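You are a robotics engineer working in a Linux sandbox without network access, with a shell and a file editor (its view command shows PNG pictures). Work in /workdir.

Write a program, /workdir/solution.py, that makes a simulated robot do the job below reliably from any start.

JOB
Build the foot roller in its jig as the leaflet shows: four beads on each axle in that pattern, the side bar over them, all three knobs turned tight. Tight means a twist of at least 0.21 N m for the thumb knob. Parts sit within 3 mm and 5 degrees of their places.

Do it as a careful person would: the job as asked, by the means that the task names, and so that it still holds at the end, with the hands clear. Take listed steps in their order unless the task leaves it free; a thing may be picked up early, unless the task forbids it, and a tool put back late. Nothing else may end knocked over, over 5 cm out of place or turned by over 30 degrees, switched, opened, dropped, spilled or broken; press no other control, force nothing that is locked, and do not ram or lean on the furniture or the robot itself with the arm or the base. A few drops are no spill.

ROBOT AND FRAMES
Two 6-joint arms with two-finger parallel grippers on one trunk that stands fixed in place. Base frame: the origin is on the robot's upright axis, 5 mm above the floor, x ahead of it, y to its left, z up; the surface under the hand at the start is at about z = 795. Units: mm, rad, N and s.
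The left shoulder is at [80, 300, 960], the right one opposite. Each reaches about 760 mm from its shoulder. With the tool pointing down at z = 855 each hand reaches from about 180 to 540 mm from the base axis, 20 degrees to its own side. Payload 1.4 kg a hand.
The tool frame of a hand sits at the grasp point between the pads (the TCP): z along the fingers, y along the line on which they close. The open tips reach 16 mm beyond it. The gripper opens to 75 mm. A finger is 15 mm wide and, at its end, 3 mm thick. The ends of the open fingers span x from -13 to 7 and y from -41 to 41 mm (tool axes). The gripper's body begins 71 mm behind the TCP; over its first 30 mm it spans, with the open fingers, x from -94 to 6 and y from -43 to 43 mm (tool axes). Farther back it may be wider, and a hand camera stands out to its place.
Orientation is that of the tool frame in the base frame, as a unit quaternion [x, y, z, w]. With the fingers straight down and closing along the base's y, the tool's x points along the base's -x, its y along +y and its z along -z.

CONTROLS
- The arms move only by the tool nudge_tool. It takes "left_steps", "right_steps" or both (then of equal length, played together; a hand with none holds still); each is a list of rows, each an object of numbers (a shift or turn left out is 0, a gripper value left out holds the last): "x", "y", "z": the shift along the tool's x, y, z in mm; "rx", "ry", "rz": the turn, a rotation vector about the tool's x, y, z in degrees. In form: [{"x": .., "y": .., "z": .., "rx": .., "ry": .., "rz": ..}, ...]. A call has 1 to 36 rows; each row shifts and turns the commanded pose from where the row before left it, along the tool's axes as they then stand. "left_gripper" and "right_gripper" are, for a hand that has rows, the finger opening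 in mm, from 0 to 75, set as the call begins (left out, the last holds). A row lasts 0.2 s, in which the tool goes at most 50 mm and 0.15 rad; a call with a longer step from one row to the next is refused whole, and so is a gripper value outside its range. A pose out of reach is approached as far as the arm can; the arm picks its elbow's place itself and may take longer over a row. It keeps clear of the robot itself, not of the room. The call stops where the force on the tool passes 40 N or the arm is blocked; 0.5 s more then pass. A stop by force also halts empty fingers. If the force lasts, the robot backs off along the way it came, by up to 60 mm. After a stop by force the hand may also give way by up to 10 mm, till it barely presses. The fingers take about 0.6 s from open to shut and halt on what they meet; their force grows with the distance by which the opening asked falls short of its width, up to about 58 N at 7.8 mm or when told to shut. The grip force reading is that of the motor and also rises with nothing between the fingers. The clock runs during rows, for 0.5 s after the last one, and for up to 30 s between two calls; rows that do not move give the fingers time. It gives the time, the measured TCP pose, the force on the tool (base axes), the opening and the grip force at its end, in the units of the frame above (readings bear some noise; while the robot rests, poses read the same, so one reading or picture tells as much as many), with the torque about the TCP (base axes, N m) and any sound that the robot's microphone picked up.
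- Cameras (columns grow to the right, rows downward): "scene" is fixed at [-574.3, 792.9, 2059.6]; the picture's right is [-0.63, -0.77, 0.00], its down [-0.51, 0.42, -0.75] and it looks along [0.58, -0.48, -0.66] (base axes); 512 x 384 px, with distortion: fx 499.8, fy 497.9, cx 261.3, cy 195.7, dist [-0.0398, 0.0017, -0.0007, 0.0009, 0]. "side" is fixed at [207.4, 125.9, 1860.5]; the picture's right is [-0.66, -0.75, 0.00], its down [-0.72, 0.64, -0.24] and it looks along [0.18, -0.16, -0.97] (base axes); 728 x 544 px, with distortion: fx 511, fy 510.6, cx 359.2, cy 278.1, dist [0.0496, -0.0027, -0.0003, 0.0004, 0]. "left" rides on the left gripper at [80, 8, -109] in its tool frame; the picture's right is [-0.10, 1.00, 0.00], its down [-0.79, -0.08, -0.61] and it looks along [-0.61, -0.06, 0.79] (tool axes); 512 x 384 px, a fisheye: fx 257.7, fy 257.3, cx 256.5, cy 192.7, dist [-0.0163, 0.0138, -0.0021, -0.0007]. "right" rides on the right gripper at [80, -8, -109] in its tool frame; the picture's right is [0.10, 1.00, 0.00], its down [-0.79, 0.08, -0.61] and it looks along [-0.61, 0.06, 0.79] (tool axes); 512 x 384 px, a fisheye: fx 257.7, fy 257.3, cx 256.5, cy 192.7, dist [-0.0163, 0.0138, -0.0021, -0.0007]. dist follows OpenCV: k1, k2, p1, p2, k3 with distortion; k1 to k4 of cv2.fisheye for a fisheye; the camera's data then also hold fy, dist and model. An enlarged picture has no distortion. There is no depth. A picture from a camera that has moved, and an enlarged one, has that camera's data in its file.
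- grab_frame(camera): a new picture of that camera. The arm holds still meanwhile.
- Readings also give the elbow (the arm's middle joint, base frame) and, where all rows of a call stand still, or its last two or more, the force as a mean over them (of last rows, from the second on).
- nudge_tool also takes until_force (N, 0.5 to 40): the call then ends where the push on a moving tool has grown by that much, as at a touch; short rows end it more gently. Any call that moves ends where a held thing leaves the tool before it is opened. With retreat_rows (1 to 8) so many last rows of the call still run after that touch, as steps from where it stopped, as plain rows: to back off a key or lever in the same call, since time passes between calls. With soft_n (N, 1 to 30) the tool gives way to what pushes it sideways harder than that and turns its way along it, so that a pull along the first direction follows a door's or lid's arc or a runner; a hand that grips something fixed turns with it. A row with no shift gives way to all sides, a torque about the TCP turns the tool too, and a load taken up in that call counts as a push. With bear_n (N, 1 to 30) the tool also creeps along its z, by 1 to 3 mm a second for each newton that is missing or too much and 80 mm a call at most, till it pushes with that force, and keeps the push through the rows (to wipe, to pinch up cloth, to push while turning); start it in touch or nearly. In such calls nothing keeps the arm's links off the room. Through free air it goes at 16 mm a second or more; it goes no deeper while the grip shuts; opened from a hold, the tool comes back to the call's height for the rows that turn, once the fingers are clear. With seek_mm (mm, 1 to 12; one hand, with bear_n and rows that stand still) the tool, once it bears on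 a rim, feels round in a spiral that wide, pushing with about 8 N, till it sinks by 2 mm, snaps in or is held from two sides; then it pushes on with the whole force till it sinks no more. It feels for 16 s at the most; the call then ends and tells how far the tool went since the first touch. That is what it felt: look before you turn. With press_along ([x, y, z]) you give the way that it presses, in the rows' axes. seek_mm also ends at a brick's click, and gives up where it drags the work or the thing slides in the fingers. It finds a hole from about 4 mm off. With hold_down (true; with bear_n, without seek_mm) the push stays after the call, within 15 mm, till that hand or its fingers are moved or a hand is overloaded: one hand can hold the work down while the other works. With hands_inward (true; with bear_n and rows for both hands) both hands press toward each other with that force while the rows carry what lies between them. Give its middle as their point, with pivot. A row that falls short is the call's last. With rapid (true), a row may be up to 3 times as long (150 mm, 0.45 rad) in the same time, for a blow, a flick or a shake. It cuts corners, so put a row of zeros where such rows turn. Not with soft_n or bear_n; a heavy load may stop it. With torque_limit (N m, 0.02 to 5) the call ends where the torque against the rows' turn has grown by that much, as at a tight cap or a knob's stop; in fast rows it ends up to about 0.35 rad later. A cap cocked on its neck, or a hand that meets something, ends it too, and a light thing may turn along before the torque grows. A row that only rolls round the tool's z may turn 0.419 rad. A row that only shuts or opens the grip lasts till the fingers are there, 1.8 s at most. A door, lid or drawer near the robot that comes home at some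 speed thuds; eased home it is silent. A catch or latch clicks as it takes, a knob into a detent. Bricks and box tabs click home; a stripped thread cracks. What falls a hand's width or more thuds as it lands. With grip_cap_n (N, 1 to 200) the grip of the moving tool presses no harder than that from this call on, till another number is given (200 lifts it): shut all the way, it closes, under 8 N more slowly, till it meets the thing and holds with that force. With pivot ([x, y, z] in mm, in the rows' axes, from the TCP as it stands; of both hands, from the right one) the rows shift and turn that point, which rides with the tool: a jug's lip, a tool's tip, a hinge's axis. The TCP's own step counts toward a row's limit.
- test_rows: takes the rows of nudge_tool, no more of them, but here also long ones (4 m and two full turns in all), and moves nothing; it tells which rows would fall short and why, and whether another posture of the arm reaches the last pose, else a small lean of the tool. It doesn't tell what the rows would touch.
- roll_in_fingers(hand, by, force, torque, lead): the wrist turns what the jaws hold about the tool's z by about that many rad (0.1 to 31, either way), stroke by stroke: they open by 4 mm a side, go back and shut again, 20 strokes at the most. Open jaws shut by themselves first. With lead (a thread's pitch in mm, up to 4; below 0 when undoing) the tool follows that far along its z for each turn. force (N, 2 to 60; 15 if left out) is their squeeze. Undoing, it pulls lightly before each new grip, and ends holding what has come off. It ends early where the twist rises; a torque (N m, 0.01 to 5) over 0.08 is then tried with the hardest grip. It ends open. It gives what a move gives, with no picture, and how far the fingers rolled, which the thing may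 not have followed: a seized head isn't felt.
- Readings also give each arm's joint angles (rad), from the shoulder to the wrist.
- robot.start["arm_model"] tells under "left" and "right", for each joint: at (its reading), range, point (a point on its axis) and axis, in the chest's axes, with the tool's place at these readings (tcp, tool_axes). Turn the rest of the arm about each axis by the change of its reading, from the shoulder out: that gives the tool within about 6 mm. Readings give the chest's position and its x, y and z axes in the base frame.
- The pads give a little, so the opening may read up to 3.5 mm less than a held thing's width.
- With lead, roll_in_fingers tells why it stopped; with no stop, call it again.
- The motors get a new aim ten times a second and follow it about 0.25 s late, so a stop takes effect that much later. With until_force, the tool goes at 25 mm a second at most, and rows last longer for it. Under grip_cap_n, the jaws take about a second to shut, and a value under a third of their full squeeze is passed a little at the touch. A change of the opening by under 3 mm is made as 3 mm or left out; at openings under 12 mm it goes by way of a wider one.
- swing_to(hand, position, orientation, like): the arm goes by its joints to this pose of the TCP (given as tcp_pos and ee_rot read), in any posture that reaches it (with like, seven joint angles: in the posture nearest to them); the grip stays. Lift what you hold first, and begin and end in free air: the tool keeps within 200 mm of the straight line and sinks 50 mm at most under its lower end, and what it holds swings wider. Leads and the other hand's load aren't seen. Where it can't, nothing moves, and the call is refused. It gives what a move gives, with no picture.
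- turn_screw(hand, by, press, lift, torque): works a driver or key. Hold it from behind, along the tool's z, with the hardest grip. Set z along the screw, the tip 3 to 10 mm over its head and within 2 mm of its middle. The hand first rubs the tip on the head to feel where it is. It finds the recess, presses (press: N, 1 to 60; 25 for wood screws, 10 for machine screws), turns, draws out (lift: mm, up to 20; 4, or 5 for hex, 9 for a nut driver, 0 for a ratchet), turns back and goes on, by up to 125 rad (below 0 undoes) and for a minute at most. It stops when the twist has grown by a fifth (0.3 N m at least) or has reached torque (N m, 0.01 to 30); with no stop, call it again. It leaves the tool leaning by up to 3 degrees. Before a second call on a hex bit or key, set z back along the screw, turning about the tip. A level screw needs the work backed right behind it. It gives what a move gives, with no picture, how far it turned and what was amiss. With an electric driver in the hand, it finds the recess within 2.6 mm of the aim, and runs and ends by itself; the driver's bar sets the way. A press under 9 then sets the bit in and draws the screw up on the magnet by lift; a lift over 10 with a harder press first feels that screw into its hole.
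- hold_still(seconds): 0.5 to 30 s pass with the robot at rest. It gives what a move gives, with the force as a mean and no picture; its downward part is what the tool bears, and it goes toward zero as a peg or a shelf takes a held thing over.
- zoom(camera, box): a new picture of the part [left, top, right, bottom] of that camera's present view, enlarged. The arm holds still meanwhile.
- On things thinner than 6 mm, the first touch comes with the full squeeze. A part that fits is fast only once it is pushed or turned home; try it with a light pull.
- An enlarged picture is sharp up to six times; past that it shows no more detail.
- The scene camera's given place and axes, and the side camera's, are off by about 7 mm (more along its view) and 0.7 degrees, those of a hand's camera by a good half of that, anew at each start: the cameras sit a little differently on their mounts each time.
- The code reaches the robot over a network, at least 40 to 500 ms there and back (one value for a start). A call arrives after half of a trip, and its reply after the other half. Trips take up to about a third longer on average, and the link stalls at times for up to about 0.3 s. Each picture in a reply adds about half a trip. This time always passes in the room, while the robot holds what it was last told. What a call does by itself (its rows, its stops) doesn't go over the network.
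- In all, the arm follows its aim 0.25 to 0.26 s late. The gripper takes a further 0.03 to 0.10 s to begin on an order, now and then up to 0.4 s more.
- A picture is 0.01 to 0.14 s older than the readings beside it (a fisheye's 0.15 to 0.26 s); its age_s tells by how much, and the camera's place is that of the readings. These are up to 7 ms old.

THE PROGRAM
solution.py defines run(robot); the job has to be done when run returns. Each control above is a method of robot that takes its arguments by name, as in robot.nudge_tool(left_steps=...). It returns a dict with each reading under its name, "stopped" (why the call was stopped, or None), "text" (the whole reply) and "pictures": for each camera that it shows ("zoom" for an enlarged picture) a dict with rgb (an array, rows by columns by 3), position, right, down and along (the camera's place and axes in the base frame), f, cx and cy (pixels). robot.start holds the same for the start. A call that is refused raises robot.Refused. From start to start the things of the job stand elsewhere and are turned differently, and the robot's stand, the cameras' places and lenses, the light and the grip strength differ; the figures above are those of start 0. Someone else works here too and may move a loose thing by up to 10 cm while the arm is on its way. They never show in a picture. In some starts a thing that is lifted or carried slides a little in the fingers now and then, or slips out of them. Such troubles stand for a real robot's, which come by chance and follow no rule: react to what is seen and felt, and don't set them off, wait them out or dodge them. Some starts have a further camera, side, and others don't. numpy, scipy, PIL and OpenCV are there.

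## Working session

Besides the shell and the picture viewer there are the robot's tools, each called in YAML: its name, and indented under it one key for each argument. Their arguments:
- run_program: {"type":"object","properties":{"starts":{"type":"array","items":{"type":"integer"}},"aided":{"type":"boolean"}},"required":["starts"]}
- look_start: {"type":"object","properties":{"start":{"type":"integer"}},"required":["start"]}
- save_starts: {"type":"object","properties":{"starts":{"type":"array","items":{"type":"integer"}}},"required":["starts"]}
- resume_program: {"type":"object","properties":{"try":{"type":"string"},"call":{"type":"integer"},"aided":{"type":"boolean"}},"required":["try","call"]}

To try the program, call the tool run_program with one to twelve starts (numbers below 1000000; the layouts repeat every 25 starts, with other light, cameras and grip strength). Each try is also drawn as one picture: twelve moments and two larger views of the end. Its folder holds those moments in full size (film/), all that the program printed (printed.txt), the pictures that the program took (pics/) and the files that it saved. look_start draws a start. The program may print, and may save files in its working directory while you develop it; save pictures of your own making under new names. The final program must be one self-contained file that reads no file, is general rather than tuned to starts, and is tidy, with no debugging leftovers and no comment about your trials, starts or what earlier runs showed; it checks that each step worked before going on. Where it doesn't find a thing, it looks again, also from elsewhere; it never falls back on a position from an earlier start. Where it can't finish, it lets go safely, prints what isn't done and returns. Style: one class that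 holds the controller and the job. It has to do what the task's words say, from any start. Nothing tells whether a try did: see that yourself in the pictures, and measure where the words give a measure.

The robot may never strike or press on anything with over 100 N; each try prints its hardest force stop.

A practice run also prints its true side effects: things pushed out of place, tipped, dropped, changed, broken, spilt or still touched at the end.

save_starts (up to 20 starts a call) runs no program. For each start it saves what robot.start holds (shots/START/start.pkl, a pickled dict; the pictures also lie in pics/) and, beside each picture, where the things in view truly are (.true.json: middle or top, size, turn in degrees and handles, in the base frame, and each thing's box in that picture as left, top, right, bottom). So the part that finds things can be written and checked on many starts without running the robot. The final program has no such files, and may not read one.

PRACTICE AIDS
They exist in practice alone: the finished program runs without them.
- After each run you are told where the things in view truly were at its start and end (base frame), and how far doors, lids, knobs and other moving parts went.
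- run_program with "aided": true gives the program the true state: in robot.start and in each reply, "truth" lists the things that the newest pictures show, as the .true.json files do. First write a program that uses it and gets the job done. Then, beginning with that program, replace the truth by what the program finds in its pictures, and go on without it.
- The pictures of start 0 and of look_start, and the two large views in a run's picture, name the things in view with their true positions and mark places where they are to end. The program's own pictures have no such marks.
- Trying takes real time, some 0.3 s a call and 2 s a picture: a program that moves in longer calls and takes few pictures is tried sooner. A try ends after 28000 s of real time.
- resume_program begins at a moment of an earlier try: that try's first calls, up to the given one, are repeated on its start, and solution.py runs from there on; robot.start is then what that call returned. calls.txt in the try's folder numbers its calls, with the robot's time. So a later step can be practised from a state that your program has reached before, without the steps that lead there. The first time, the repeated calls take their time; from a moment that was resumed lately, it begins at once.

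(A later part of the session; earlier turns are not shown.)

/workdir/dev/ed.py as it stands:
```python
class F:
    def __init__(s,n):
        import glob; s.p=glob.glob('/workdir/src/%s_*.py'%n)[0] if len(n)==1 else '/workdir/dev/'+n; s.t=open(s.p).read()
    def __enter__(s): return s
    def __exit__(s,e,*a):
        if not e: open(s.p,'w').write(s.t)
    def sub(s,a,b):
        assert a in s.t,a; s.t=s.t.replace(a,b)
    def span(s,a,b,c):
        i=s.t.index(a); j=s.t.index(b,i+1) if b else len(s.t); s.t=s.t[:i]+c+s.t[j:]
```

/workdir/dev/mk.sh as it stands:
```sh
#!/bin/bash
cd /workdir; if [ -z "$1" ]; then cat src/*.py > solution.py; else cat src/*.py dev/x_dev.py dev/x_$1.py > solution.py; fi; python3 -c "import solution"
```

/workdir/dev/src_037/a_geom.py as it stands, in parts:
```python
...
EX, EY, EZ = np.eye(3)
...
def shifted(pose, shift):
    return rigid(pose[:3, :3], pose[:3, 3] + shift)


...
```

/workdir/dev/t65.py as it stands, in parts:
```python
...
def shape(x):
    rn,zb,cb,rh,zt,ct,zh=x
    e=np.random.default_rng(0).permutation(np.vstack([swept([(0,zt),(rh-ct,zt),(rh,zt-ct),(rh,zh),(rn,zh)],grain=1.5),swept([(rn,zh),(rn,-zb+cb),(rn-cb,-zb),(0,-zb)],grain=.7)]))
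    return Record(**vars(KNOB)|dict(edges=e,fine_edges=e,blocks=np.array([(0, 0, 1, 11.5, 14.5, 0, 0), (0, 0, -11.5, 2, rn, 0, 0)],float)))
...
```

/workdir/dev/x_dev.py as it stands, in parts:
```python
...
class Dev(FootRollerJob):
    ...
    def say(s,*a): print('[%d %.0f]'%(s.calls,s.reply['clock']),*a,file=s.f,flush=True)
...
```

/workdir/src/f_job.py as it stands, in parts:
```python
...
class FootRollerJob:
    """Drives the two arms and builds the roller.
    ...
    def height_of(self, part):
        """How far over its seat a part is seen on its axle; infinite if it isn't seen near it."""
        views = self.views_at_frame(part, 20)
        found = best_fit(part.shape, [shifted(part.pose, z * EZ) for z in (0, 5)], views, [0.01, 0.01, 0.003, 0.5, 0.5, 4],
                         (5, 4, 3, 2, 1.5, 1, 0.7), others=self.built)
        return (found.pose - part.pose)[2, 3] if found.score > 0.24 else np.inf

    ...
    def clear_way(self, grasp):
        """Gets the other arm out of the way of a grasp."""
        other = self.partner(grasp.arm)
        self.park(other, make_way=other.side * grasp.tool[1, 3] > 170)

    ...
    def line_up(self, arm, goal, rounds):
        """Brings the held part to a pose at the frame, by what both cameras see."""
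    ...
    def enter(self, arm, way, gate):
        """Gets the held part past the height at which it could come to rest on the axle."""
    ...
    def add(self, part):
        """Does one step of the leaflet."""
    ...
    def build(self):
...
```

```bash
cd /workdir/dev; export OMP_NUM_THREADS=1; python - <<'E'
from ed import F
with F('f') as f:
    f.sub('''        self.clear_way(arm.load.origin)
''','''        with suppress(LookupError):
            self.clear_way(arm.load.origin)
''')
E
cat x_k.py; cat > x_p.py <<'E'
def main(d):
    seen=set(); enter=d.enter
    def forced(arm,way,gate):
        n=arm.load.shape.name
        if n not in seen:
            seen.add(n); d.line_up(arm,shifted(way.goal,(gate+9)*EZ),1); raise LookupError('forced '+n)
        enter(arm,way,gate)
    d.enter=forced; d.tighten=lambda part: None
    d.build(); d.say('END t=%.0f'%(time.time()-d.t0))
E
echo /workdir/runs/037_start110/ck_498.pkl > resume.txt; ./mk.sh p; sed -n 496,500p ../runs/037_start110/calls.txt | cut -c1-120
```

```text
def skip(s,part):
    h=s.height_of(part); part.pose=shifted(part.pose,(h if h<8 else 5.6)*EZ)
Dev.tighten=skip
def main(d):
    d.build(); d.say('END t=%.0f'%(time.time()-d.t0))
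496 941.4 s nudge_tool
497 941.5 s zoom
498 941.6 s zoom
499 952.8 s nudge_tool
500 953.6 s swing_to
```

resume_program:
  try: "037_start110"
  call: 498

```text
start 110: the program ran to its end; ended at 942 s after 0 calls; force stops 0; side effects: none; picture: runs/038_start110/film.png
truly, at the start (base frame, mm): grooved roller bead middle [456.0, -154.0, 830.0], turned -91.0 degrees; knobbly roller bead middle [604.0, 271.0, 827.0], turned -166.0 degrees; knobbly roller bead middle [388.0, -249.0, 830.0], turned -33.0 degrees; grooved roller bead middle [317.0, 178.0, 828.0], turned -47.0 degrees; smooth roller bead middle [506.0, 297.0, 830.0], turned -73.0 degrees; grooved roller bead middle [484.0, -238.0, 830.0], turned -139.0 degrees; grooved roller bead middle [399.0, 229.0, 830.0], turned 17.0 degrees; smooth roller bead middle [372.0, -358.0, 821.0], turned 66.0 degrees; grooved roller bead middle [386.0, -144.0, 830.0], turned -67.0 degrees; knobbly roller bead middle [565.0, -164.0, 830.0], turned -10.0 degrees; knobbly roller bead middle [459.0, 176.0, 830.0], turned -91.0 degrees; grooved roller bead middle [349.0, 347.0, 821.0], turned 38.0 degrees; roller side bar middle [420.0, 12.0, 833.0], turned -91.0 degrees; thumb knob middle [335.0, -21.0, 828.0], turned 142.0 degrees; thumb knob middle [536.0, 174.0, 828.0], turned -29.0 degrees; thumb knob middle [325.0, -135.0, 828.0], turned -93.0 degrees
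truly, at the end (base frame, mm): grooved roller bead middle [517.0, -49.0, 846.0], turned -55.0 degrees; knobbly roller bead middle [518.0, 71.0, 898.0], turned 154.0 degrees; knobbly roller bead middle [517.0, -49.0, 898.0], turned 4.0 degrees; grooved roller bead middle [517.0, 71.0, 924.0], turned -94.0 degrees; smooth roller bead middle [518.0, 11.0, 846.0], turned -43.0 degrees; grooved roller bead middle [517.0, 11.0, 872.0], turned -142.0 degrees; grooved roller bead middle [518.0, 70.0, 846.0], turned -10.0 degrees; smooth roller bead middle [517.0, 11.0, 924.0], turned 126.0 degrees; grooved roller bead middle [518.0, 11.0, 898.0], turned -43.0 degrees; knobbly roller bead middle [517.0, -50.0, 872.0], turned 19.0 degrees; knobbly roller bead middle [518.0, 71.0, 872.0], turned -102.0 degrees; grooved roller bead middle [517.0, -49.0, 924.0], turned -42.0 degrees; roller side bar middle [420.0, 12.0, 833.0], turned -91.0 degrees; thumb knob middle [335.0, -21.0, 828.0], turned 142.0 degrees; thumb knob middle [536.0, 174.0, 828.0], turned -29.0 degrees; thumb knob middle [325.0, -135.0, 828.0], turned -93.0 degrees
y", line 1846, in checkpoint
    dump(st,'ck_%d.pkl'%s.calls); s.say('CK',name)
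    ~~~~^^^^^^^^^^^^^^^^^^^^^^^^
  File "solution.py", line 1804, in dump
    with open(p,'wb') as f: Pk(f).dump(o)
                            ~~~~~~~~~~^^^
AttributeError: Can't get local object 'main.<locals>.forced'
```

```bash
cd /workdir/dev; cat > x_p.py <<'E'
def skip(s,part):
    h=s.height_of(part); part.pose=shifted(part.pose,(h if h<8 else 5.6)*EZ)
Dev.tighten=skip
SEEN=set()
def forced(d,arm,way,gate):
    n=arm.load.shape.name
    if n not in SEEN:
        SEEN.add(n); d.line_up(arm,shifted(way.goal,(gate+9)*EZ),1); raise LookupError('forced '+n)
    FootRollerJob.enter(d,arm,way,gate)
Dev.enter=forced
def main(d):
    d.build(); d.say('END t=%.0f'%(time.time()-d.t0))
E
./mk.sh p
```

```text
(no output)
```

resume_program:
  try: "037_start110"
  call: 498

```text
start 110: the program ran to its end; ended at 1820 s after 409 calls; force stops 0; side effects: none; picture: runs/039_start110/film.png
truly, at the start (base frame, mm): grooved roller bead middle [456.0, -154.0, 830.0], turned -91.0 degrees; knobbly roller bead middle [604.0, 271.0, 827.0], turned -166.0 degrees; knobbly roller bead middle [388.0, -249.0, 830.0], turned -33.0 degrees; grooved roller bead middle [317.0, 178.0, 828.0], turned -47.0 degrees; smooth roller bead middle [506.0, 297.0, 830.0], turned -73.0 degrees; grooved roller bead middle [484.0, -238.0, 830.0], turned -139.0 degrees; grooved roller bead middle [399.0, 229.0, 830.0], turned 17.0 degrees; smooth roller bead middle [372.0, -358.0, 821.0], turned 66.0 degrees; grooved roller bead middle [386.0, -144.0, 830.0], turned -67.0 degrees; knobbly roller bead middle [565.0, -164.0, 830.0], turned -10.0 degrees; knobbly roller bead middle [459.0, 176.0, 830.0], turned -91.0 degrees; grooved roller bead middle [349.0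, 347.0, 821.0], turned 38.0 degrees; roller side bar middle [420.0, 12.0, 833.0], turned -91.0 degrees; thumb knob middle [335.0, -21.0, 828.0], turned 142.0 degrees; thumb knob middle [536.0, 174.0, 828.0], turned -29.0 degrees; thumb knob middle [325.0, -135.0, 828.0], turned -93.0 degrees
truly, at the end (base frame, mm): grooved roller bead middle [518.0, -49.0, 846.0], turned -55.0 degrees; knobbly roller bead middle [518.0, 71.0, 898.0], turned 154.0 degrees; knobbly roller bead middle [517.0, -49.0, 898.0], turned 4.0 degrees; grooved roller bead middle [518.0, 71.0, 924.0], turned -94.0 degrees; smooth roller bead middle [518.0, 11.0, 846.0], turned -43.0 degrees; grooved roller bead middle [517.0, 11.0, 872.0], turned -142.0 degrees; grooved roller bead middle [519.0, 71.0, 846.0], turned -10.0 degrees; smooth roller bead middle [517.0, 11.0, 924.0], turned 126.0 degrees; grooved roller bead middle [518.0, 11.0, 898.0], turned -43.0 degrees; knobbly roller bead middle [517.0, -49.0, 872.0], turned 19.0 degrees; knobbly roller bead middle [518.0, 71.0, 872.0], turned -102.0 degrees; grooved roller bead middle [517.0, -49.0, 924.0], turned -42.0 degrees; roller side bar middle [517.0, 11.0, 946.0], turned -91.0 degrees; thumb knob middle [518.0, 11.0, 971.0], turned 85.0 degrees; thumb knob middle [518.0, 71.0, 971.0], turned -98.0 degrees; thumb knob middle [517.0, -49.0, 971.0], turned -150.0 degrees
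Looking again, as forced side bar.
Looking again, as forced thumb knob.
The foot roller is built and its three knobs are tight.
```

```bash
cd /workdir; cut -c1-170 runs/039_start110/log.txt | head -48
```

```text
[498 942] CK STEP 12 side bar t=0
[498 942] take left B(416,11,24 t0) lean 50 head -90 merit 10.8
[505 961]   settle True 1 [0.3 0.0 -0.4 | -0.6 0.7 -0.7]
[508 966]   fit@508 see_load 0.42 [0.1 -0.0 0.1 | -0.5 -0.4 0.9]
[508 966]   fit@503 take 0.85 [-0.4 -0.1 -0.2 | 0.1 -1.3 0.4]
[508 966]  gap 54.6 load [-0.4 -0.0 179.7 | 8.9 0.1 -1.1]
[512 978]  way lean 50 head -91 2 eye [261. -57. 243.]
[515 979]   fit@514 see_load 0.44 [0.4 0.2 -0.3 | 0.4 0.4 -2.7] [ -0.5  -0.3 145.6] [ 1.   0.6 -2.6  1.4 -0.3 -1.6]
[516 988]   settle True 1 [0.7 0.4 -0.2 | -0.3 0.2 -0.1]
[516 988] PRINT Looking again, as forced side bar.
[519 996] set_down B(416,11,24 t0)
[522 1003]   settle True 0 [-0.1 0.1 0.2 | -1.0 1.0 -0.9]
[523 1005]   sink 4.3 [-0.9, -0.2, 0.2]
[529 1022]  way lean 22 head 27 1 eye [366. 143. 234.]
[531 1027]  way lean 45 head -40 1 eye [ 350. -185.  255.]
[533 1027]   fit@532 height_of 0.15 [-0.5 0.6 -0.0 | 0.4 -0.1 -0.8] [ -0.1  -0.4 113.2] [ 1.3  0.5 -1.4  1.8 -0.2 -1.7]
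[639 1236] parts B(413,14,24 t0)/0.69 T(532,175,20 t0)/0.63 T(332,-22,19 t0)/0.63 T(322,-136,19 t0)/0.59
[639 1236] take left B(413,14,24 t0) lean 50 head -89 merit 10.8
[644 1274]   settle True 1 [-0.1 -0.3 0.1 | 1.3 -0.3 0.3]
[647 1278]   fit@647 see_load 0.45 [0.1 -0.1 -0.1 | 1.6 -0.0 0.3]
[647 1278]   fit@642 take 0.85 [-0.5 -0.1 -0.0 | 0.5 -1.1 1.6]
[647 1278]  gap 54.6 load [-0.4 0.1 -179.9 | 7.3 0.3 0.4]
[651 1290]  way lean 50 head -90 2 eye [261. -57. 243.]
[654 1291]   fit@653 see_load 0.46 [0.3 0.1 -0.2 | 1.4 0.6 -2.4] [ -0.1  -0.8 144.1] [ 1.4  0.6 -2.2  1.3 -0.3 -1.7]
[655 1298]   settle True 1 [0.7 0.6 -0.1 | -0.6 0.4 -0.9]
[657 1298]   fit@656 see_load 0.47 [-0.0 0.2 -0.2 | -0.3 0.1 0.1] [  0.4   0.8 141.2] [ 1.1  0.7 -2.2  1.2 -0.2 -1.6]
[658 1306]   settle True 1 [0.6 0.5 -0.1 | -0.2 0.2 -0.5]
[660 1306]   fit@659 see_load 0.45 [-0.0 0.2 -0.1 | 0.1 0.1 0.0] [  0.2   0.1 141.5] [ 1.   0.9 -2.2  1.3 -0.3 -1.6]
[660 1306]   settle True 0 [0.6 0.5 0.1 | -0.2 0.3 -0.5]
[661 1315]   sink 13.6 [-2.2, 0.4, -2.1]
[663 1315]   fit@662 see_load 0.47 [-0.1 -0.0 -0.4 | 0.1 -0.3 0.9] [  0.1   0.4 128.7] [ 1.6  0.6 -1.3  1.5 -0.2 -1.7]
[668 1327]   fit@667 height_of 0.48 [-0.1 -0.0 -0.1 | -0.4 -0.3 -0.1] [ -0.3   0.4 113.9] [ 1.   0.  -0.7  1.4 -0.  -1.7]
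[668 1327] CK STEP 13 thumb knob t=420
[668 1327] take right T(332,-22,19 t0) lean 45 head 42 merit 12.0
[675 1351]   settle True 1 [0.1 -0.3 0.2 | -0.4 0.0 -0.1]
[678 1355]   fit@678 see_load 0.68 [0.8 -0.9 0.0 | -0.5 0.2 0.4]
[678 1355]   fit@673 take 0.70 [-0.1 0.0 -0.0 | -0.9 -0.3 0.4]
[678 1355]  gap 28.6 load [-0.7  -0.   -0.72  3.98 -0.02  8.95]
[682 1367]  way lean 44 head 60 8 eye [200. 191. 321.]
[685 1367]   fit@684 see_load 0.68 [-0.8 0.5 -0.0 | 1.4 0.7 -0.7] [  2.8  -1.6 152.4] [-0.  -0.2  1.1  1.3  0.4 -0.7]
[686 1371]   settle True 1 [-1.1 0.6 -0.6 | -0.1 -0.4 -0.2]
[686 1371] PRINT Looking again, as forced thumb knob.
[688 1376] set_down T(332,-22,19 t0)
[691 1384]   settle True 0 [-0.3 0.2 -0.1 | 0.2 -1.2 -0.9]
[692 1385]   sink 3.1 [-1.2, -1.4, 4.7]
[698 1401]  way lean 21 head 27 1 eye [366. 144. 254.]
[700 1407]  way lean 45 head -40 1 eye [ 351. -187.  276.]
[702 1407]   fit@701 height_of 0.11 [-0.0 0.0 0.0 | -0.1 -0.0 2.5] [ -0.    0.1 136. ] [ 1.5  0.6 -0.5  1.1 -1.3 -0.4]
```

```bash
cd /workdir/dev; ./mk.sh j
```

```text
(no output)
```

run_program:
  starts: [154,171,160,169,158,173,150,157,161,163,167,172]

```text
start 154: the program ran to its end; ended at 2375 s after 968 calls; force stops 0; side effects: none; picture: runs/040_start154/film.png
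truly, at the start (base frame, mm): grooved roller bead middle [558.0, -298.0, 811.0], turned 175.0 degrees; knobbly roller bead middle [573.0, 121.0, 813.0], turned -65.0 degrees; knobbly roller bead middle [339.0, -346.0, 811.0], turned -29.0 degrees; grooved roller bead middle [401.0, 127.0, 813.0], turned -11.0 degrees; smooth roller bead middle [388.0, 246.0, 813.0], turned -112.0 degrees; grooved roller bead middle [414.0, -285.0, 813.0], turned -97.0 degrees; grooved roller bead middle [480.0, 328.0, 804.0], turned -2.0 degrees; smooth roller bead middle [473.0, -327.0, 813.0], turned 39.0 degrees; grooved roller bead middle [315.0, 130.0, 810.0], turned 12.0 degrees; knobbly roller bead middle [554.0, -193.0, 813.0], turned -13.0 degrees; knobbly roller bead middle [493.0, 88.0, 813.0], turned 156.0 degrees; grooved roller bead middle [565.0, 207.0, 813.0], turned 62.0 degrees; roller side bar middle [413.0, -49.0, 816.0], turned 85.0 degrees; thumb knob middle [326.0, 55.0, 812.0], turned 50.0 degrees; thumb knob middle [333.0, -34.0, 812.0], turned -97.0 degrees; thumb knob middle [301.0, -196.0, 812.0], turned 79.0 degrees
truly, at the end (base frame, mm): grooved roller bead middle [502.0, -53.0, 881.0], turned -137.0 degrees; knobbly roller bead middle [509.0, 6.0, 855.0], turned -93.0 degrees; knobbly roller bead middle [495.0, -113.0, 881.0], turned 100.0 degrees; grooved roller bead middle [510.0, 7.0, 829.0], turned -35.0 degrees; smooth roller bead middle [503.0, -53.0, 829.0], turned -121.0 degrees; grooved roller bead middle [495.0, -112.0, 829.0], turned -62.0 degrees; grooved roller bead middle [510.0, 6.0, 907.0], turned -48.0 degrees; smooth roller bead middle [502.0, -53.0, 907.0], turned 111.0 degrees; grooved roller bead middle [495.0, -113.0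, 907.0], turned -99.0 degrees; knobbly roller bead middle [495.0, -113.0, 855.0], turned 37.0 degrees; knobbly roller bead middle [509.0, 6.0, 881.0], turned 179.0 degrees; grooved roller bead middle [502.0, -53.0, 855.0], turned 51.0 degrees; roller side bar middle [501.0, -54.0, 930.0], turned 83.0 degrees; thumb knob middle [510.0, 6.0, 949.0], turned 32.0 degrees; thumb knob middle [502.0, -53.0, 949.0], turned -127.0 degrees; thumb knob middle [494.0, -113.0, 949.0], turned 46.0 degrees
The foot roller is built and its three knobs are tight.

start 171: the program ran to its end; ended at 2434 s after 1137 calls; force stops 0; side effects: none; picture: runs/040_start171/film.png
truly, at the start (base frame, mm): grooved roller bead middle [427.0, -189.0, 823.0], turned -95.0 degrees; knobbly roller bead middle [564.0, 114.0, 823.0], turned -12.0 degrees; knobbly roller bead middle [419.0, -387.0, 814.0], turned 12.0 degrees; grooved roller bead middle [329.0, 141.0, 823.0], turned -157.0 degrees; smooth roller bead middle [533.0, 243.0, 823.0], turned 163.0 degrees; grooved roller bead middle [392.0, -320.0, 823.0], turned 86.0 degrees; grooved roller bead middle [423.0, 203.0, 823.0], turned 153.0 degrees; smooth roller bead middle [471.0, -288.0, 823.0], turned 179.0 degrees; grooved roller bead middle [310.0, -150.0, 823.0], turned 106.0 degrees; knobbly roller bead middle [578.0, -182.0, 819.0], turned -137.0 degrees; knobbly roller bead middle [438.0, 135.0, 823.0], turned 161.0 degrees; grooved roller bead middle [391.0, 296.0, 819.0], turned -22.0 degrees; roller side bar middle [403.0, -21.0, 826.0], turned -95.0 degrees; thumb knob middle [337.0, 51.0, 822.0], turned -95.0 degrees; thumb knob middle [487.0, -202.0, 822.0], turned -67.0 degrees; thumb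 knob middle [289.0, -73.0, 813.0], turned 81.0 degrees
truly, at the end (base frame, mm): grooved roller bead middle [501.0, -28.0, 865.0], turned -53.0 degrees; knobbly roller bead middle [505.0, 31.0, 891.0], turned -31.0 degrees; knobbly roller bead middle [495.0, -88.0, 891.0], turned 74.0 degrees; grooved roller bead middle [495.0, -88.0, 917.0], turned -173.0 degrees; smooth roller bead middle [500.0, -28.0, 917.0], turned 88.0 degrees; grooved roller bead middle [495.0, -88.0, 839.0], turned 133.0 degrees; grooved roller bead middle [506.0, 31.0, 839.0], turned 124.0 degrees; smooth roller bead middle [500.0, -28.0, 839.0], turned 178.0 degrees; grooved roller bead middle [500.0, -28.0, 891.0], turned 119.0 degrees; knobbly roller bead middle [495.0, -89.0, 865.0], turned -89.0 degrees; knobbly roller bead middle [506.0, 32.0, 865.0], turned 138.0 degrees; grooved roller bead middle [506.0, 32.0, 917.0], turned -147.0 degrees; roller side bar middle [500.0, -29.0, 940.0], turned -95.0 degrees; thumb knob middle [495.0, -88.0, 959.0], turned -157.0 degrees; thumb knob middle [501.0, -28.0, 959.0], turned -61.0 degrees; thumb knob middle [506.0, 31.0, 959.0], turned 71.0 degrees
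Looking again, as the grooved bead left the fingers.
The foot roller is built and its three knobs are tight.

start 160: the program ran to its end; ended at 2138 s after 998 calls; force stops 0; side effects: none; picture: runs/040_start160/film.png
truly, at the start (base frame, mm): grooved roller bead middle [456.0, -154.0, 828.0], turned -91.0 degrees; knobbly roller bead middle [604.0, 271.0, 825.0], turned -166.0 degrees; knobbly roller bead middle [388.0, -249.0, 828.0], turned -33.0 degrees; grooved roller bead middle [317.0, 178.0, 826.0], turned -47.0 degrees; smooth roller bead middle [506.0, 297.0, 828.0], turned -73.0 degrees; grooved roller bead middle [484.0, -238.0, 828.0], turned -139.0 degrees; grooved roller bead middle [399.0, 229.0, 828.0], turned 17.0 degrees; smooth roller bead middle [372.0, -358.0, 819.0], turned 66.0 degrees; grooved roller bead middle [386.0, -144.0, 828.0], turned -67.0 degrees; knobbly roller bead middle [565.0, -164.0, 828.0], turned -10.0 degrees; knobbly roller bead middle [459.0, 176.0, 828.0], turned -91.0 degrees; grooved roller bead middle [349.0, 347.0, 819.0], turned 38.0 degrees; roller side bar middle [420.0, 12.0, 831.0], turned -91.0 degrees; thumb knob middle [335.0, -21.0, 826.0], turned 142.0 degrees; thumb knob middle [536.0, 174.0, 826.0], turned -29.0 degrees; thumb knob middle [325.0, -135.0, 826.0], turned -93.0 degrees
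truly, at the end (base frame, mm): grooved roller bead middle [517.0, -48.0, 844.0], turned -58.0 degrees; knobbly roller bead middle [519.0, 72.0, 896.0], turned 152.0 degrees; knobbly roller bead middle [517.0, -48.0, 870.0], turned 11.0 degrees; grooved roller bead middle [519.0, 72.0, 922.0], turned -95.0 degrees; smooth roller bead middle [518.0, 12.0, 844.0], turned -90.0 degrees; grooved roller bead middle [518.0, 12.0, 870.0], turned -141.0 degrees; grooved roller bead middle [519.0, 71.0, 844.0], turned -19.0 degrees; smooth roller bead middle [518.0, 11.0, 922.0], turned 132.0 degrees; grooved roller bead middle [518.0, 12.0, 896.0], turned -42.0 degrees; knobbly roller bead middle [517.0, -48.0, 896.0], turned 29.0 degrees; knobbly roller bead middle [519.0, 71.0, 870.0], turned -117.0 degrees; grooved roller bead middle [516.0, -48.0, 922.0], turned -48.0 degrees; roller side bar middle [517.0, 11.0, 944.0], turned -91.0 degrees; thumb knob middle [518.0, 12.0, 964.0], turned 130.0 degrees; thumb knob middle [519.0, 72.0, 964.0], turned -55.0 degrees; thumb knob middle [517.0, -48.0, 964.0], turned -105.0 degrees
The foot roller is built and its three knobs are tight.

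start 169: the program ran to its end; ended at 2518 s after 1082 calls; force stops 0; side effects: none; picture: runs/040_start169/film.png
truly, at the start (base frame, mm): grooved roller bead middle [417.0, -336.0, 815.0], turned 144.0 degrees; knobbly roller bead middle [511.0, 6.0, 815.0], turned -92.0 degrees; knobbly roller bead middle [300.0, -418.0, 815.0], turned -92.0 degrees; grooved roller bead middle [287.0, -17.0, 815.0], turned -158.0 degrees; smooth roller bead middle [493.0, 78.0, 815.0], turned 85.0 degrees; grooved roller bead middle [398.0, -498.0, 806.0], turned 160.0 degrees; grooved roller bead middle [346.0, 136.0, 815.0], turned -133.0 degrees; smooth roller bead middle [295.0, -530.0, 806.0], turned -173.0 degrees; grooved roller bead middle [255.0, -284.0, 815.0], turned -110.0 degrees; knobbly roller bead middle [525.0, -375.0, 811.0], turned 98.0 degrees; knobbly roller bead middle [419.0, 6.0, 815.0], turned -96.0 degrees; grooved roller bead middle [478.0, 153.0, 811.0], turned -178.0 degrees; roller side bar middle [363.0, -153.0, 818.0], turned -96.0 degrees; thumb knob middle [299.0, -80.0, 814.0], turned -96.0 degrees; thumb knob middle [291.0, -145.0, 814.0], turned -96.0 degrees; thumb knob middle [332.0, -294.0, 814.0], turned -67.0 degrees
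truly, at the end (base frame, mm): grooved roller bead middle [461.0, -163.0, 857.0], turned 172.0 degrees; knobbly roller bead middle [468.0, -104.0, 857.0], turned -112.0 degrees; knobbly roller bead middle [467.0, -104.0, 883.0], turned -24.0 degrees; grooved roller bead middle [454.0, -223.0, 831.0], turned -178.0 degrees; smooth roller bead middle [461.0, -164.0, 831.0], turned 68.0 degrees; grooved roller bead middle [454.0, -223.0, 909.0], turned -134.0 degrees; grooved roller bead middle [468.0, -104.0, 831.0], turned -161.0 degrees; smooth roller bead middle [461.0, -163.0, 909.0], turned -87.0 degrees; grooved roller bead middle [461.0, -163.0, 883.0], turned -131.0 degrees; knobbly roller bead middle [454.0, -223.0, 857.0], turned 145.0 degrees; knobbly roller bead middle [453.0, -223.0, 883.0], turned -104.0 degrees; grooved roller bead middle [467.0, -104.0, 909.0], turned 56.0 degrees; roller side bar middle [461.0, -164.0, 932.0], turned -97.0 degrees; thumb knob middle [461.0, -163.0, 951.0], turned -138.0 degrees; thumb knob middle [453.0, -223.0, 951.0], turned -139.0 degrees; thumb knob middle [468.0, -104.0, 951.0], turned -3.0 degrees
Looking again, as the knobbly bead left the fingers.
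The foot roller is built and its three knobs are tight.

start 158: the program ran to its end; ended at 3210 s after 1429 calls; force stops 0; side effects: fr roller00 on the floor; picture: runs/040_start158/film.png
truly, at the start (base frame, mm): grooved roller bead middle [235.0, -99.0, 819.0], turned 42.0 degrees; knobbly roller bead middle [495.0, 165.0, 821.0], turned 92.0 degrees; knobbly roller bead middle [225.0, -243.0, 816.0], turned 49.0 degrees; grooved roller bead middle [258.0, 167.0, 821.0], turned -172.0 degrees; smooth roller bead middle [417.0, 241.0, 821.0], turned -48.0 degrees; grooved roller bead middle [328.0, -328.0, 817.0], turned 148.0 degrees; grooved roller bead middle [271.0, 293.0, 818.0], turned -79.0 degrees; smooth roller bead middle [424.0, -326.0, 817.0], turned 42.0 degrees; grooved roller bead middle [305.0, -183.0, 821.0], turned 100.0 degrees; knobbly roller bead middle [525.0, -242.0, 817.0], turned -86.0 degrees; knobbly roller bead middle [375.0, 151.0, 821.0], turned -90.0 degrees; grooved roller bead middle [349.0, 248.0, 821.0], turned 1.0 degrees; roller side bar middle [338.0, -14.0, 824.0], turned -90.0 degrees; thumb knob middle [501.0, 78.0, 819.0], turned 67.0 degrees; thumb knob middle [409.0, -142.0, 819.0], turned -170.0 degrees; thumb knob middle [224.0, -174.0, 814.0], turned -91.0 degrees
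truly, at the end (base frame, mm): grooved roller bead middle [448.0, -1196.0, 12.0], turned 138.0 degrees; knobbly roller bead middle [435.0, 47.0, 863.0], turned 72.0 degrees; knobbly roller bead middle [435.0, 47.0, 889.0], turned 154.0 degrees; grooved roller bead middle [436.0, -13.0, 863.0], turned -178.0 degrees; smooth roller bead middle [436.0, -13.0, 837.0], turned -116.0 degrees; grooved roller bead middle [436.0, -13.0, 889.0], turned -63.0 degrees; grooved roller bead middle [436.0, -73.0, 915.0], turned 153.0 degrees; smooth roller bead middle [435.0, -14.0, 915.0], turned 153.0 degrees; grooved roller bead middle [436.0, -73.0, 837.0], turned 86.0 degrees; knobbly roller bead middle [437.0, -73.0, 863.0], turned -52.0 degrees; knobbly roller bead middle [436.0, -74.0, 889.0], turned -103.0 degrees; grooved roller bead middle [435.0, 47.0, 837.0], turned -33.0 degrees; roller side bar middle [338.0, -14.0, 824.0], turned -90.0 degrees; thumb knob middle [501.0, 78.0, 819.0], turned 67.0 degrees; thumb knob middle [409.0, -142.0, 819.0], turned -170.0 degrees; thumb knob middle [224.0, -174.0, 814.0], turned -91.0 degrees
Looking again, as the knobbly bead left the fingers.
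Looking again, as the grooved bead left the fingers.
Looking again, as the grooved bead isn't where it was seen.
Looking again, as the grooved bead isn't where it was seen.
Looking again, as the grooved bead isn't where it was seen.
Looking again, as the grooved bead isn't where it was seen.
Looking again, as the grooved bead isn't where it was seen.
Looking again, as the grooved bead isn't where it was seen.
Looking again, as the fingers missed the grooved bead.
Stopping, as the grooved bead could not be put in its place. Not yet built in: grooved bead, side bar, thumb knob, thumb knob, thumb knob.

start 173: the program ran to its end; ended at 2564 s after 1135 calls; force stops 0; side effects: none; picture: runs/040_start173/film.png
truly, at the start (base frame, mm): grooved roller bead middle [530.0, -203.0, 823.0], turned -86.0 degrees; knobbly roller bead middle [647.0, 232.0, 820.0], turned 104.0 degrees; knobbly roller bead middle [454.0, -342.0, 823.0], turned 55.0 degrees; grooved roller bead middle [387.0, 120.0, 823.0], turned 115.0 degrees; smooth roller bead middle [540.0, 219.0, 823.0], turned -107.0 degrees; grooved roller bead middle [516.0, -280.0, 823.0], turned 96.0 degrees; grooved roller bead middle [366.0, 232.0, 823.0], turned -87.0 degrees; smooth roller bead middle [628.0, -303.0, 823.0], turned -25.0 degrees; grooved roller bead middle [390.0, -240.0, 822.0], turned -62.0 degrees; knobbly roller bead middle [679.0, -180.0, 819.0], turned 89.0 degrees; knobbly roller bead middle [650.0, 138.0, 821.0], turned 7.0 degrees; grooved roller bead middle [487.0, 298.0, 814.0], turned -76.0 degrees; roller side bar middle [442.0, -131.0, 818.0], turned -2.0 degrees; thumb knob middle [404.0, 20.0, 822.0], turned -86.0 degrees; thumb knob middle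 [386.0, -27.0, 822.0], turned 80.0 degrees; thumb knob middle [475.0, 150.0, 822.0], turned 12.0 degrees
truly, at the end (base frame, mm): grooved roller bead middle [578.0, -33.0, 891.0], turned -116.0 degrees; knobbly roller bead middle [574.0, 26.0, 865.0], turned 48.0 degrees; knobbly roller bead middle [581.0, -93.0, 865.0], turned 103.0 degrees; grooved roller bead middle [575.0, 27.0, 839.0], turned 93.0 degrees; smooth roller bead middle [579.0, -33.0, 839.0], turned -84.0 degrees; grooved roller bead middle [582.0, -93.0, 839.0], turned 128.0 degrees; grooved roller bead middle [578.0, -33.0, 865.0], turned -131.0 degrees; smooth roller bead middle [578.0, -34.0, 917.0], turned 39.0 degrees; grooved roller bead middle [581.0, -94.0, 917.0], turned -25.0 degrees; knobbly roller bead middle [582.0, -94.0, 891.0], turned 122.0 degrees; knobbly roller bead middle [575.0, 26.0, 891.0], turned -49.0 degrees; grooved roller bead middle [575.0, 26.0, 917.0], turned -117.0 degrees; roller side bar middle [578.0, -34.0, 940.0], turned -86.0 degrees; thumb knob middle [582.0, -94.0, 959.0], turned -110.0 degrees; thumb knob middle [578.0, -34.0, 959.0], turned 68.0 degrees; thumb knob middle [575.0, 26.0, 959.0], turned 10.0 degrees
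The foot roller is built and its three knobs are tight.

start 150: the program ran to its end; ended at 2192 s after 990 calls; force stops 0; side effects: none; picture: runs/040_start150/film.png
truly, at the start (base frame, mm): grooved roller bead middle [558.0, -206.0, 828.0], turned -113.0 degrees; knobbly roller bead middle [506.0, 197.0, 831.0], turned -85.0 degrees; knobbly roller bead middle [333.0, -276.0, 831.0], turned -88.0 degrees; grooved roller bead middle [271.0, 151.0, 831.0], turned -112.0 degrees; smooth roller bead middle [421.0, 322.0, 822.0], turned -29.0 degrees; grooved roller bead middle [409.0, -342.0, 829.0], turned 134.0 degrees; grooved roller bead middle [269.0, 252.0, 831.0], turned -108.0 degrees; smooth roller bead middle [325.0, -347.0, 828.0], turned -60.0 degrees; grooved roller bead middle [305.0, -188.0, 831.0], turned -21.0 degrees; knobbly roller bead middle [536.0, -316.0, 831.0], turned 11.0 degrees; knobbly roller bead middle [350.0, 104.0, 831.0], turned 116.0 degrees; grooved roller bead middle [346.0, 280.0, 827.0], turned -62.0 degrees; roller side bar middle [368.0, -35.0, 834.0], turned -88.0 degrees; thumb knob middle [284.0, -105.0, 830.0], turned -1.0 degrees; thumb knob middle [418.0, 133.0, 830.0], turned -145.0 degrees; thumb knob middle [281.0, 80.0, 830.0], turned -168.0 degrees
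truly, at the end (base frame, mm): grooved roller bead middle [468.0, -91.0, 847.0], turned -77.0 degrees; knobbly roller bead middle [465.0, 28.0, 873.0], turned -128.0 degrees; knobbly roller bead middle [468.0, -92.0, 873.0], turned -56.0 degrees; grooved roller bead middle [466.0, 28.0, 847.0], turned -94.0 degrees; smooth roller bead middle [466.0, -31.0, 925.0], turned -81.0 degrees; grooved roller bead middle [466.0, -31.0, 899.0], turned -93.0 degrees; grooved roller bead middle [465.0, 29.0, 925.0], turned -94.0 degrees; smooth roller bead middle [466.0, -31.0, 847.0], turned 43.0 degrees; grooved roller bead middle [466.0, -31.0, 873.0], turned 11.0 degrees; knobbly roller bead middle [465.0, 29.0, 899.0], turned 141.0 degrees; knobbly roller bead middle [467.0, -92.0, 899.0], turned 85.0 degrees; grooved roller bead middle [467.0, -91.0, 925.0], turned 147.0 degrees; roller side bar middle [465.0, -32.0, 948.0], turned -89.0 degrees; thumb knob middle [466.0, -31.0, 967.0], turned -52.0 degrees; thumb knob middle [467.0, -91.0, 967.0], turned 173.0 degrees; thumb knob middle [465.0, 29.0, 967.0], turned 143.0 degrees
The foot roller is built and its three knobs are tight.

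start 157: the program ran to its end; ended at 2430 s after 996 calls; force stops 0; side effects: none; picture: runs/040_start157/film.png
truly, at the start (base frame, mm): grooved roller bead middle [337.0, -196.0, 827.0], turned -93.0 degrees; knobbly roller bead middle [619.0, 30.0, 824.0], turned -90.0 degrees; knobbly roller bead middle [506.0, -403.0, 827.0], turned -126.0 degrees; grooved roller bead middle [343.0, 22.0, 827.0], turned 26.0 degrees; smooth roller bead middle [494.0, 138.0, 827.0], turned -22.0 degrees; grooved roller bead middle [295.0, -403.0, 823.0], turned 109.0 degrees; grooved roller bead middle [563.0, 146.0, 827.0], turned 106.0 degrees; smooth roller bead middle [358.0, -468.0, 818.0], turned -96.0 degrees; grooved roller bead middle [519.0, -310.0, 827.0], turned -12.0 degrees; knobbly roller bead middle [589.0, -409.0, 825.0], turned 131.0 degrees; knobbly roller bead middle [525.0, 23.0, 827.0], turned -101.0 degrees; grooved roller bead middle [434.0, 267.0, 818.0], turned 143.0 degrees; roller side bar middle [426.0, -113.0, 830.0], turned -94.0 degrees; thumb knob middle [354.0, -290.0, 826.0], turned -68.0 degrees; thumb knob middle [460.0, 23.0, 826.0], turned -84.0 degrees; thumb knob middle [411.0, 42.0, 826.0], turned -96.0 degrees
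truly, at the end (base frame, mm): grooved roller bead middle [524.0, -119.0, 869.0], turned -118.0 degrees; knobbly roller bead middle [528.0, -58.0, 895.0], turned -128.0 degrees; knobbly roller bead middle [520.0, -178.0, 869.0], turned -73.0 degrees; grooved roller bead middle [520.0, -178.0, 843.0], turned 8.0 degrees; smooth roller bead middle [524.0, -119.0, 921.0], turned -34.0 degrees; grooved roller bead middle [520.0, -178.0, 921.0], turned -154.0 degrees; grooved roller bead middle [528.0, -59.0, 843.0], turned 69.0 degrees; smooth roller bead middle [524.0, -118.0, 843.0], turned -55.0 degrees; grooved roller bead middle [524.0, -119.0, 895.0], turned 41.0 degrees; knobbly roller bead middle [519.0, -178.0, 895.0], turned -169.0 degrees; knobbly roller bead middle [528.0, -58.0, 869.0], turned -63.0 degrees; grooved roller bead middle [528.0, -58.0, 921.0], turned 91.0 degrees; roller side bar middle [523.0, -119.0, 944.0], turned -94.0 degrees; thumb knob middle [524.0, -118.0, 963.0], turned -65.0 degrees; thumb knob middle [528.0, -59.0, 963.0], turned -110.0 degrees; thumb knob middle [519.0, -178.0, 963.0], turned -162.0 degrees
The foot roller is built and its three knobs are tight.

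start 161: the program ran to its end; ended at 2857 s after 1258 calls; force stops 0; side effects: none; picture: runs/040_start161/film.png
truly, at the start (base frame, mm): grooved roller bead middle [588.0, -291.0, 821.0], turned 123.0 degrees; knobbly roller bead middle [599.0, 193.0, 818.0], turned -83.0 degrees; knobbly roller bead middle [521.0, -279.0, 821.0], turned -12.0 degrees; grooved roller bead middle [609.0, 36.0, 817.0], turned 130.0 degrees; smooth roller bead middle [402.0, 296.0, 817.0], turned -173.0 degrees; grooved roller bead middle [504.0, -349.0, 812.0], turned -51.0 degrees; grooved roller bead middle [466.0, 334.0, 812.0], turned -76.0 degrees; smooth roller bead middle [427.0, -363.0, 812.0], turned 68.0 degrees; grooved roller bead middle [339.0, -191.0, 821.0], turned -122.0 degrees; knobbly roller bead middle [410.0, -218.0, 821.0], turned 23.0 degrees; knobbly roller bead middle [494.0, 120.0, 821.0], turned 36.0 degrees; grooved roller bead middle [531.0, 216.0, 821.0], turned 15.0 degrees; roller side bar middle [422.0, -19.0, 824.0], turned -89.0 degrees; thumb knob middle [313.0, 72.0, 810.0], turned 109.0 degrees; thumb knob middle [338.0, 160.0, 819.0], turned -105.0 degrees; thumb knob middle [361.0, 89.0, 819.0], turned -166.0 degrees
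truly, at the end (base frame, mm): grooved roller bead middle [520.0, -16.0, 863.0], turned 150.0 degrees; knobbly roller bead middle [520.0, 44.0, 889.0], turned -135.0 degrees; knobbly roller bead middle [520.0, -76.0, 889.0], turned 26.0 degrees; grooved roller bead middle [519.0, 44.0, 915.0], turned 146.0 degrees; smooth roller bead middle [520.0, -16.0, 915.0], turned 45.0 degrees; grooved roller bead middle [520.0, -76.0, 915.0], turned 24.0 degrees; grooved roller bead middle [520.0, -16.0, 889.0], turned -129.0 degrees; smooth roller bead middle [520.0, -16.0, 837.0], turned 93.0 degrees; grooved roller bead middle [520.0, -76.0, 837.0], turned -116.0 degrees; knobbly roller bead middle [520.0, -76.0, 863.0], turned 65.0 degrees; knobbly roller bead middle [519.0, 44.0, 863.0], turned 58.0 degrees; grooved roller bead middle [519.0, 44.0, 837.0], turned -28.0 degrees; roller side bar middle [519.0, -16.0, 937.0], turned -89.0 degrees; thumb knob middle [519.0, 44.0, 957.0], turned 96.0 degrees; thumb knob middle [521.0, -76.0, 957.0], turned -163.0 degrees; thumb knob middle [520.0, -16.0, 957.0], turned 156.0 degrees
Looking again, as the knobbly bead isn't where it was seen.
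The foot roller is built and its three knobs are tight.

start 163: the program ran to its end; ended at 2255 s after 1052 calls; force stops 0; side effects: none; picture: runs/040_start163/film.png
truly, at the start (base frame, mm): grooved roller bead middle [489.0, -204.0, 824.0], turned 58.0 degrees; knobbly roller bead middle [532.0, 258.0, 819.0], turned -132.0 degrees; knobbly roller bead middle [317.0, -382.0, 815.0], turned -108.0 degrees; grooved roller bead middle [455.0, 126.0, 824.0], turned -160.0 degrees; smooth roller bead middle [296.0, 251.0, 824.0], turned 87.0 degrees; grooved roller bead middle [436.0, -384.0, 815.0], turned -75.0 degrees; grooved roller bead middle [361.0, 313.0, 815.0], turned 31.0 degrees; smooth roller bead middle [487.0, -272.0, 824.0], turned -87.0 degrees; grooved roller bead middle [326.0, -245.0, 824.0], turned -78.0 degrees; knobbly roller bead middle [390.0, -261.0, 824.0], turned -2.0 degrees; knobbly roller bead middle [364.0, 136.0, 824.0], turned 1.0 degrees; grooved roller bead middle [443.0, 204.0, 824.0], turned -92.0 degrees; roller side bar middle [357.0, -38.0, 827.0], turned -87.0 degrees; thumb knob middle [250.0, -124.0, 813.0], turned 23.0 degrees; thumb knob middle [376.0, -166.0, 822.0], turned -112.0 degrees; thumb knob middle [284.0, 146.0, 822.0], turned -40.0 degrees
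truly, at the end (base frame, mm): grooved roller bead middle [458.0, -93.0, 840.0], turned 54.0 degrees; knobbly roller bead middle [453.0, 28.0, 892.0], turned 172.0 degrees; knobbly roller bead middle [458.0, -93.0, 892.0], turned -70.0 degrees; grooved roller bead middle [453.0, 27.0, 840.0], turned -168.0 degrees; smooth roller bead middle [456.0, -33.0, 918.0], turned 81.0 degrees; grooved roller bead middle [452.0, 27.0, 918.0], turned -12.0 degrees; grooved roller bead middle [458.0, -92.0, 918.0], turned -34.0 degrees; smooth roller bead middle [455.0, -33.0, 840.0], turned -93.0 degrees; grooved roller bead middle [456.0, -33.0, 892.0], turned -32.0 degrees; knobbly roller bead middle [458.0, -93.0, 866.0], turned 28.0 degrees; knobbly roller bead middle [453.0, 28.0, 866.0], turned -17.0 degrees; grooved roller bead middle [456.0, -33.0, 866.0], turned -146.0 degrees; roller side bar middle [455.0, -33.0, 940.0], turned -88.0 degrees; thumb knob middle [453.0, 27.0, 960.0], turned -27.0 degrees; thumb knob middle [455.0, -33.0, 960.0], turned -124.0 degrees; thumb knob middle [458.0, -93.0, 960.0], turned -98.0 degrees
Looking again, as the knobbly bead left the fingers.
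The foot roller is built and its three knobs are tight.

start 167: the program ran to its end; ended at 2267 s after 990 calls; force stops 0; side effects: none; picture: runs/040_start167/film.png
truly, at the start (base frame, mm): grooved roller bead middle [416.0, -227.0, 826.0], turned 117.0 degrees; knobbly roller bead middle [548.0, 80.0, 826.0], turned 156.0 degrees; knobbly roller bead middle [292.0, -352.0, 826.0], turned 47.0 degrees; grooved roller bead middle [319.0, 81.0, 826.0], turned 81.0 degrees; smooth roller bead middle [446.0, 226.0, 824.0], turned 160.0 degrees; grooved roller bead middle [443.0, -360.0, 826.0], turned 13.0 degrees; grooved roller bead middle [342.0, 234.0, 823.0], turned -69.0 degrees; smooth roller bead middle [362.0, -387.0, 823.0], turned 10.0 degrees; grooved roller bead middle [344.0, -270.0, 826.0], turned -66.0 degrees; knobbly roller bead middle [517.0, -349.0, 826.0], turned 121.0 degrees; knobbly roller bead middle [548.0, 141.0, 826.0], turned -93.0 degrees; grooved roller bead middle [364.0, 150.0, 826.0], turned 25.0 degrees; roller side bar middle [389.0, -79.0, 829.0], turned -93.0 degrees; thumb knob middle [336.0, -207.0, 824.0], turned -91.0 degrees; thumb knob middle [439.0, 93.0, 824.0], turned -45.0 degrees; thumb knob middle [317.0, -46.0, 824.0], turned 161.0 degrees
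truly, at the end (base frame, mm): grooved roller bead middle [484.0, -143.0, 842.0], turned 142.0 degrees; knobbly roller bead middle [491.0, -23.0, 894.0], turned 129.0 degrees; knobbly roller bead middle [484.0, -142.0, 894.0], turned 138.0 degrees; grooved roller bead middle [484.0, -142.0, 920.0], turned 64.0 degrees; smooth roller bead middle [488.0, -83.0, 920.0], turned 24.0 degrees; grooved roller bead middle [488.0, -83.0, 868.0], turned 85.0 degrees; grooved roller bead middle [491.0, -22.0, 920.0], turned 151.0 degrees; smooth roller bead middle [488.0, -82.0, 842.0], turned 108.0 degrees; grooved roller bead middle [488.0, -83.0, 894.0], turned -13.0 degrees; knobbly roller bead middle [484.0, -142.0, 868.0], turned 164.0 degrees; knobbly roller bead middle [491.0, -23.0, 868.0], turned -101.0 degrees; grooved roller bead middle [491.0, -22.0, 842.0], turned 1.0 degrees; roller side bar middle [487.0, -82.0, 942.0], turned -93.0 degrees; thumb knob middle [491.0, -22.0, 962.0], turned -96.0 degrees; thumb knob middle [487.0, -82.0, 962.0], turned -83.0 degrees; thumb knob middle [484.0, -142.0, 962.0], turned 119.0 degrees
The foot roller is built and its three knobs are tight.

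start 172: the program ran to its end; ended at 2510 s after 1130 calls; force stops 0; side effects: none; picture: runs/040_start172/film.png
truly, at the start (base frame, mm): grooved roller bead middle [557.0, -83.0, 815.0], turned 29.0 degrees; knobbly roller bead middle [512.0, 264.0, 819.0], turned -132.0 degrees; knobbly roller bead middle [307.0, -170.0, 819.0], turned -77.0 degrees; grooved roller bead middle [405.0, 245.0, 819.0], turned 90.0 degrees; smooth roller bead middle [373.0, 415.0, 810.0], turned 132.0 degrees; grooved roller bead middle [329.0, -315.0, 810.0], turned 104.0 degrees; grooved roller bead middle [289.0, 313.0, 819.0], turned -113.0 degrees; smooth roller bead middle [403.0, -217.0, 819.0], turned -162.0 degrees; grooved roller bead middle [264.0, 128.0, 819.0], turned -68.0 degrees; knobbly roller bead middle [302.0, -105.0, 819.0], turned 109.0 degrees; knobbly roller bead middle [500.0, 362.0, 819.0], turned -139.0 degrees; grooved roller bead middle [382.0, 302.0, 819.0], turned -86.0 degrees; roller side bar middle [377.0, 59.0, 822.0], turned -93.0 degrees; thumb knob middle [252.0, 234.0, 817.0], turned -20.0 degrees; thumb knob middle [398.0, -76.0, 817.0], turned 38.0 degrees; thumb knob middle [292.0, 63.0, 817.0], turned -56.0 degrees
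truly, at the end (base frame, mm): grooved roller bead middle [464.0, 8.0, 835.0], turned 67.0 degrees; knobbly roller bead middle [455.0, 128.0, 861.0], turned -167.0 degrees; knobbly roller bead middle [463.0, 8.0, 861.0], turned -86.0 degrees; grooved roller bead middle [460.0, 67.0, 861.0], turned 33.0 degrees; smooth roller bead middle [460.0, 68.0, 835.0], turned 110.0 degrees; grooved roller bead middle [463.0, 8.0, 913.0], turned 152.0 degrees; grooved roller bead middle [455.0, 128.0, 913.0], turned -149.0 degrees; smooth roller bead middle [460.0, 67.0, 913.0], turned -125.0 degrees; grooved roller bead middle [460.0, 67.0, 887.0], turned -55.0 degrees; knobbly roller bead middle [463.0, 8.0, 887.0], turned 110.0 degrees; knobbly roller bead middle [455.0, 128.0, 887.0], turned 173.0 degrees; grooved roller bead middle [455.0, 128.0, 835.0], turned -100.0 degrees; roller side bar middle [459.0, 68.0, 935.0], turned -86.0 degrees; thumb knob middle [456.0, 128.0, 955.0], turned -53.0 degrees; thumb knob middle [460.0, 68.0, 955.0], turned 48.0 degrees; thumb knob middle [464.0, 8.0, 955.0], turned -99.0 degrees
Looking again, as the thumb knob lies too far askew in the fingers.
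The foot roller is built and its three knobs are tight.
```

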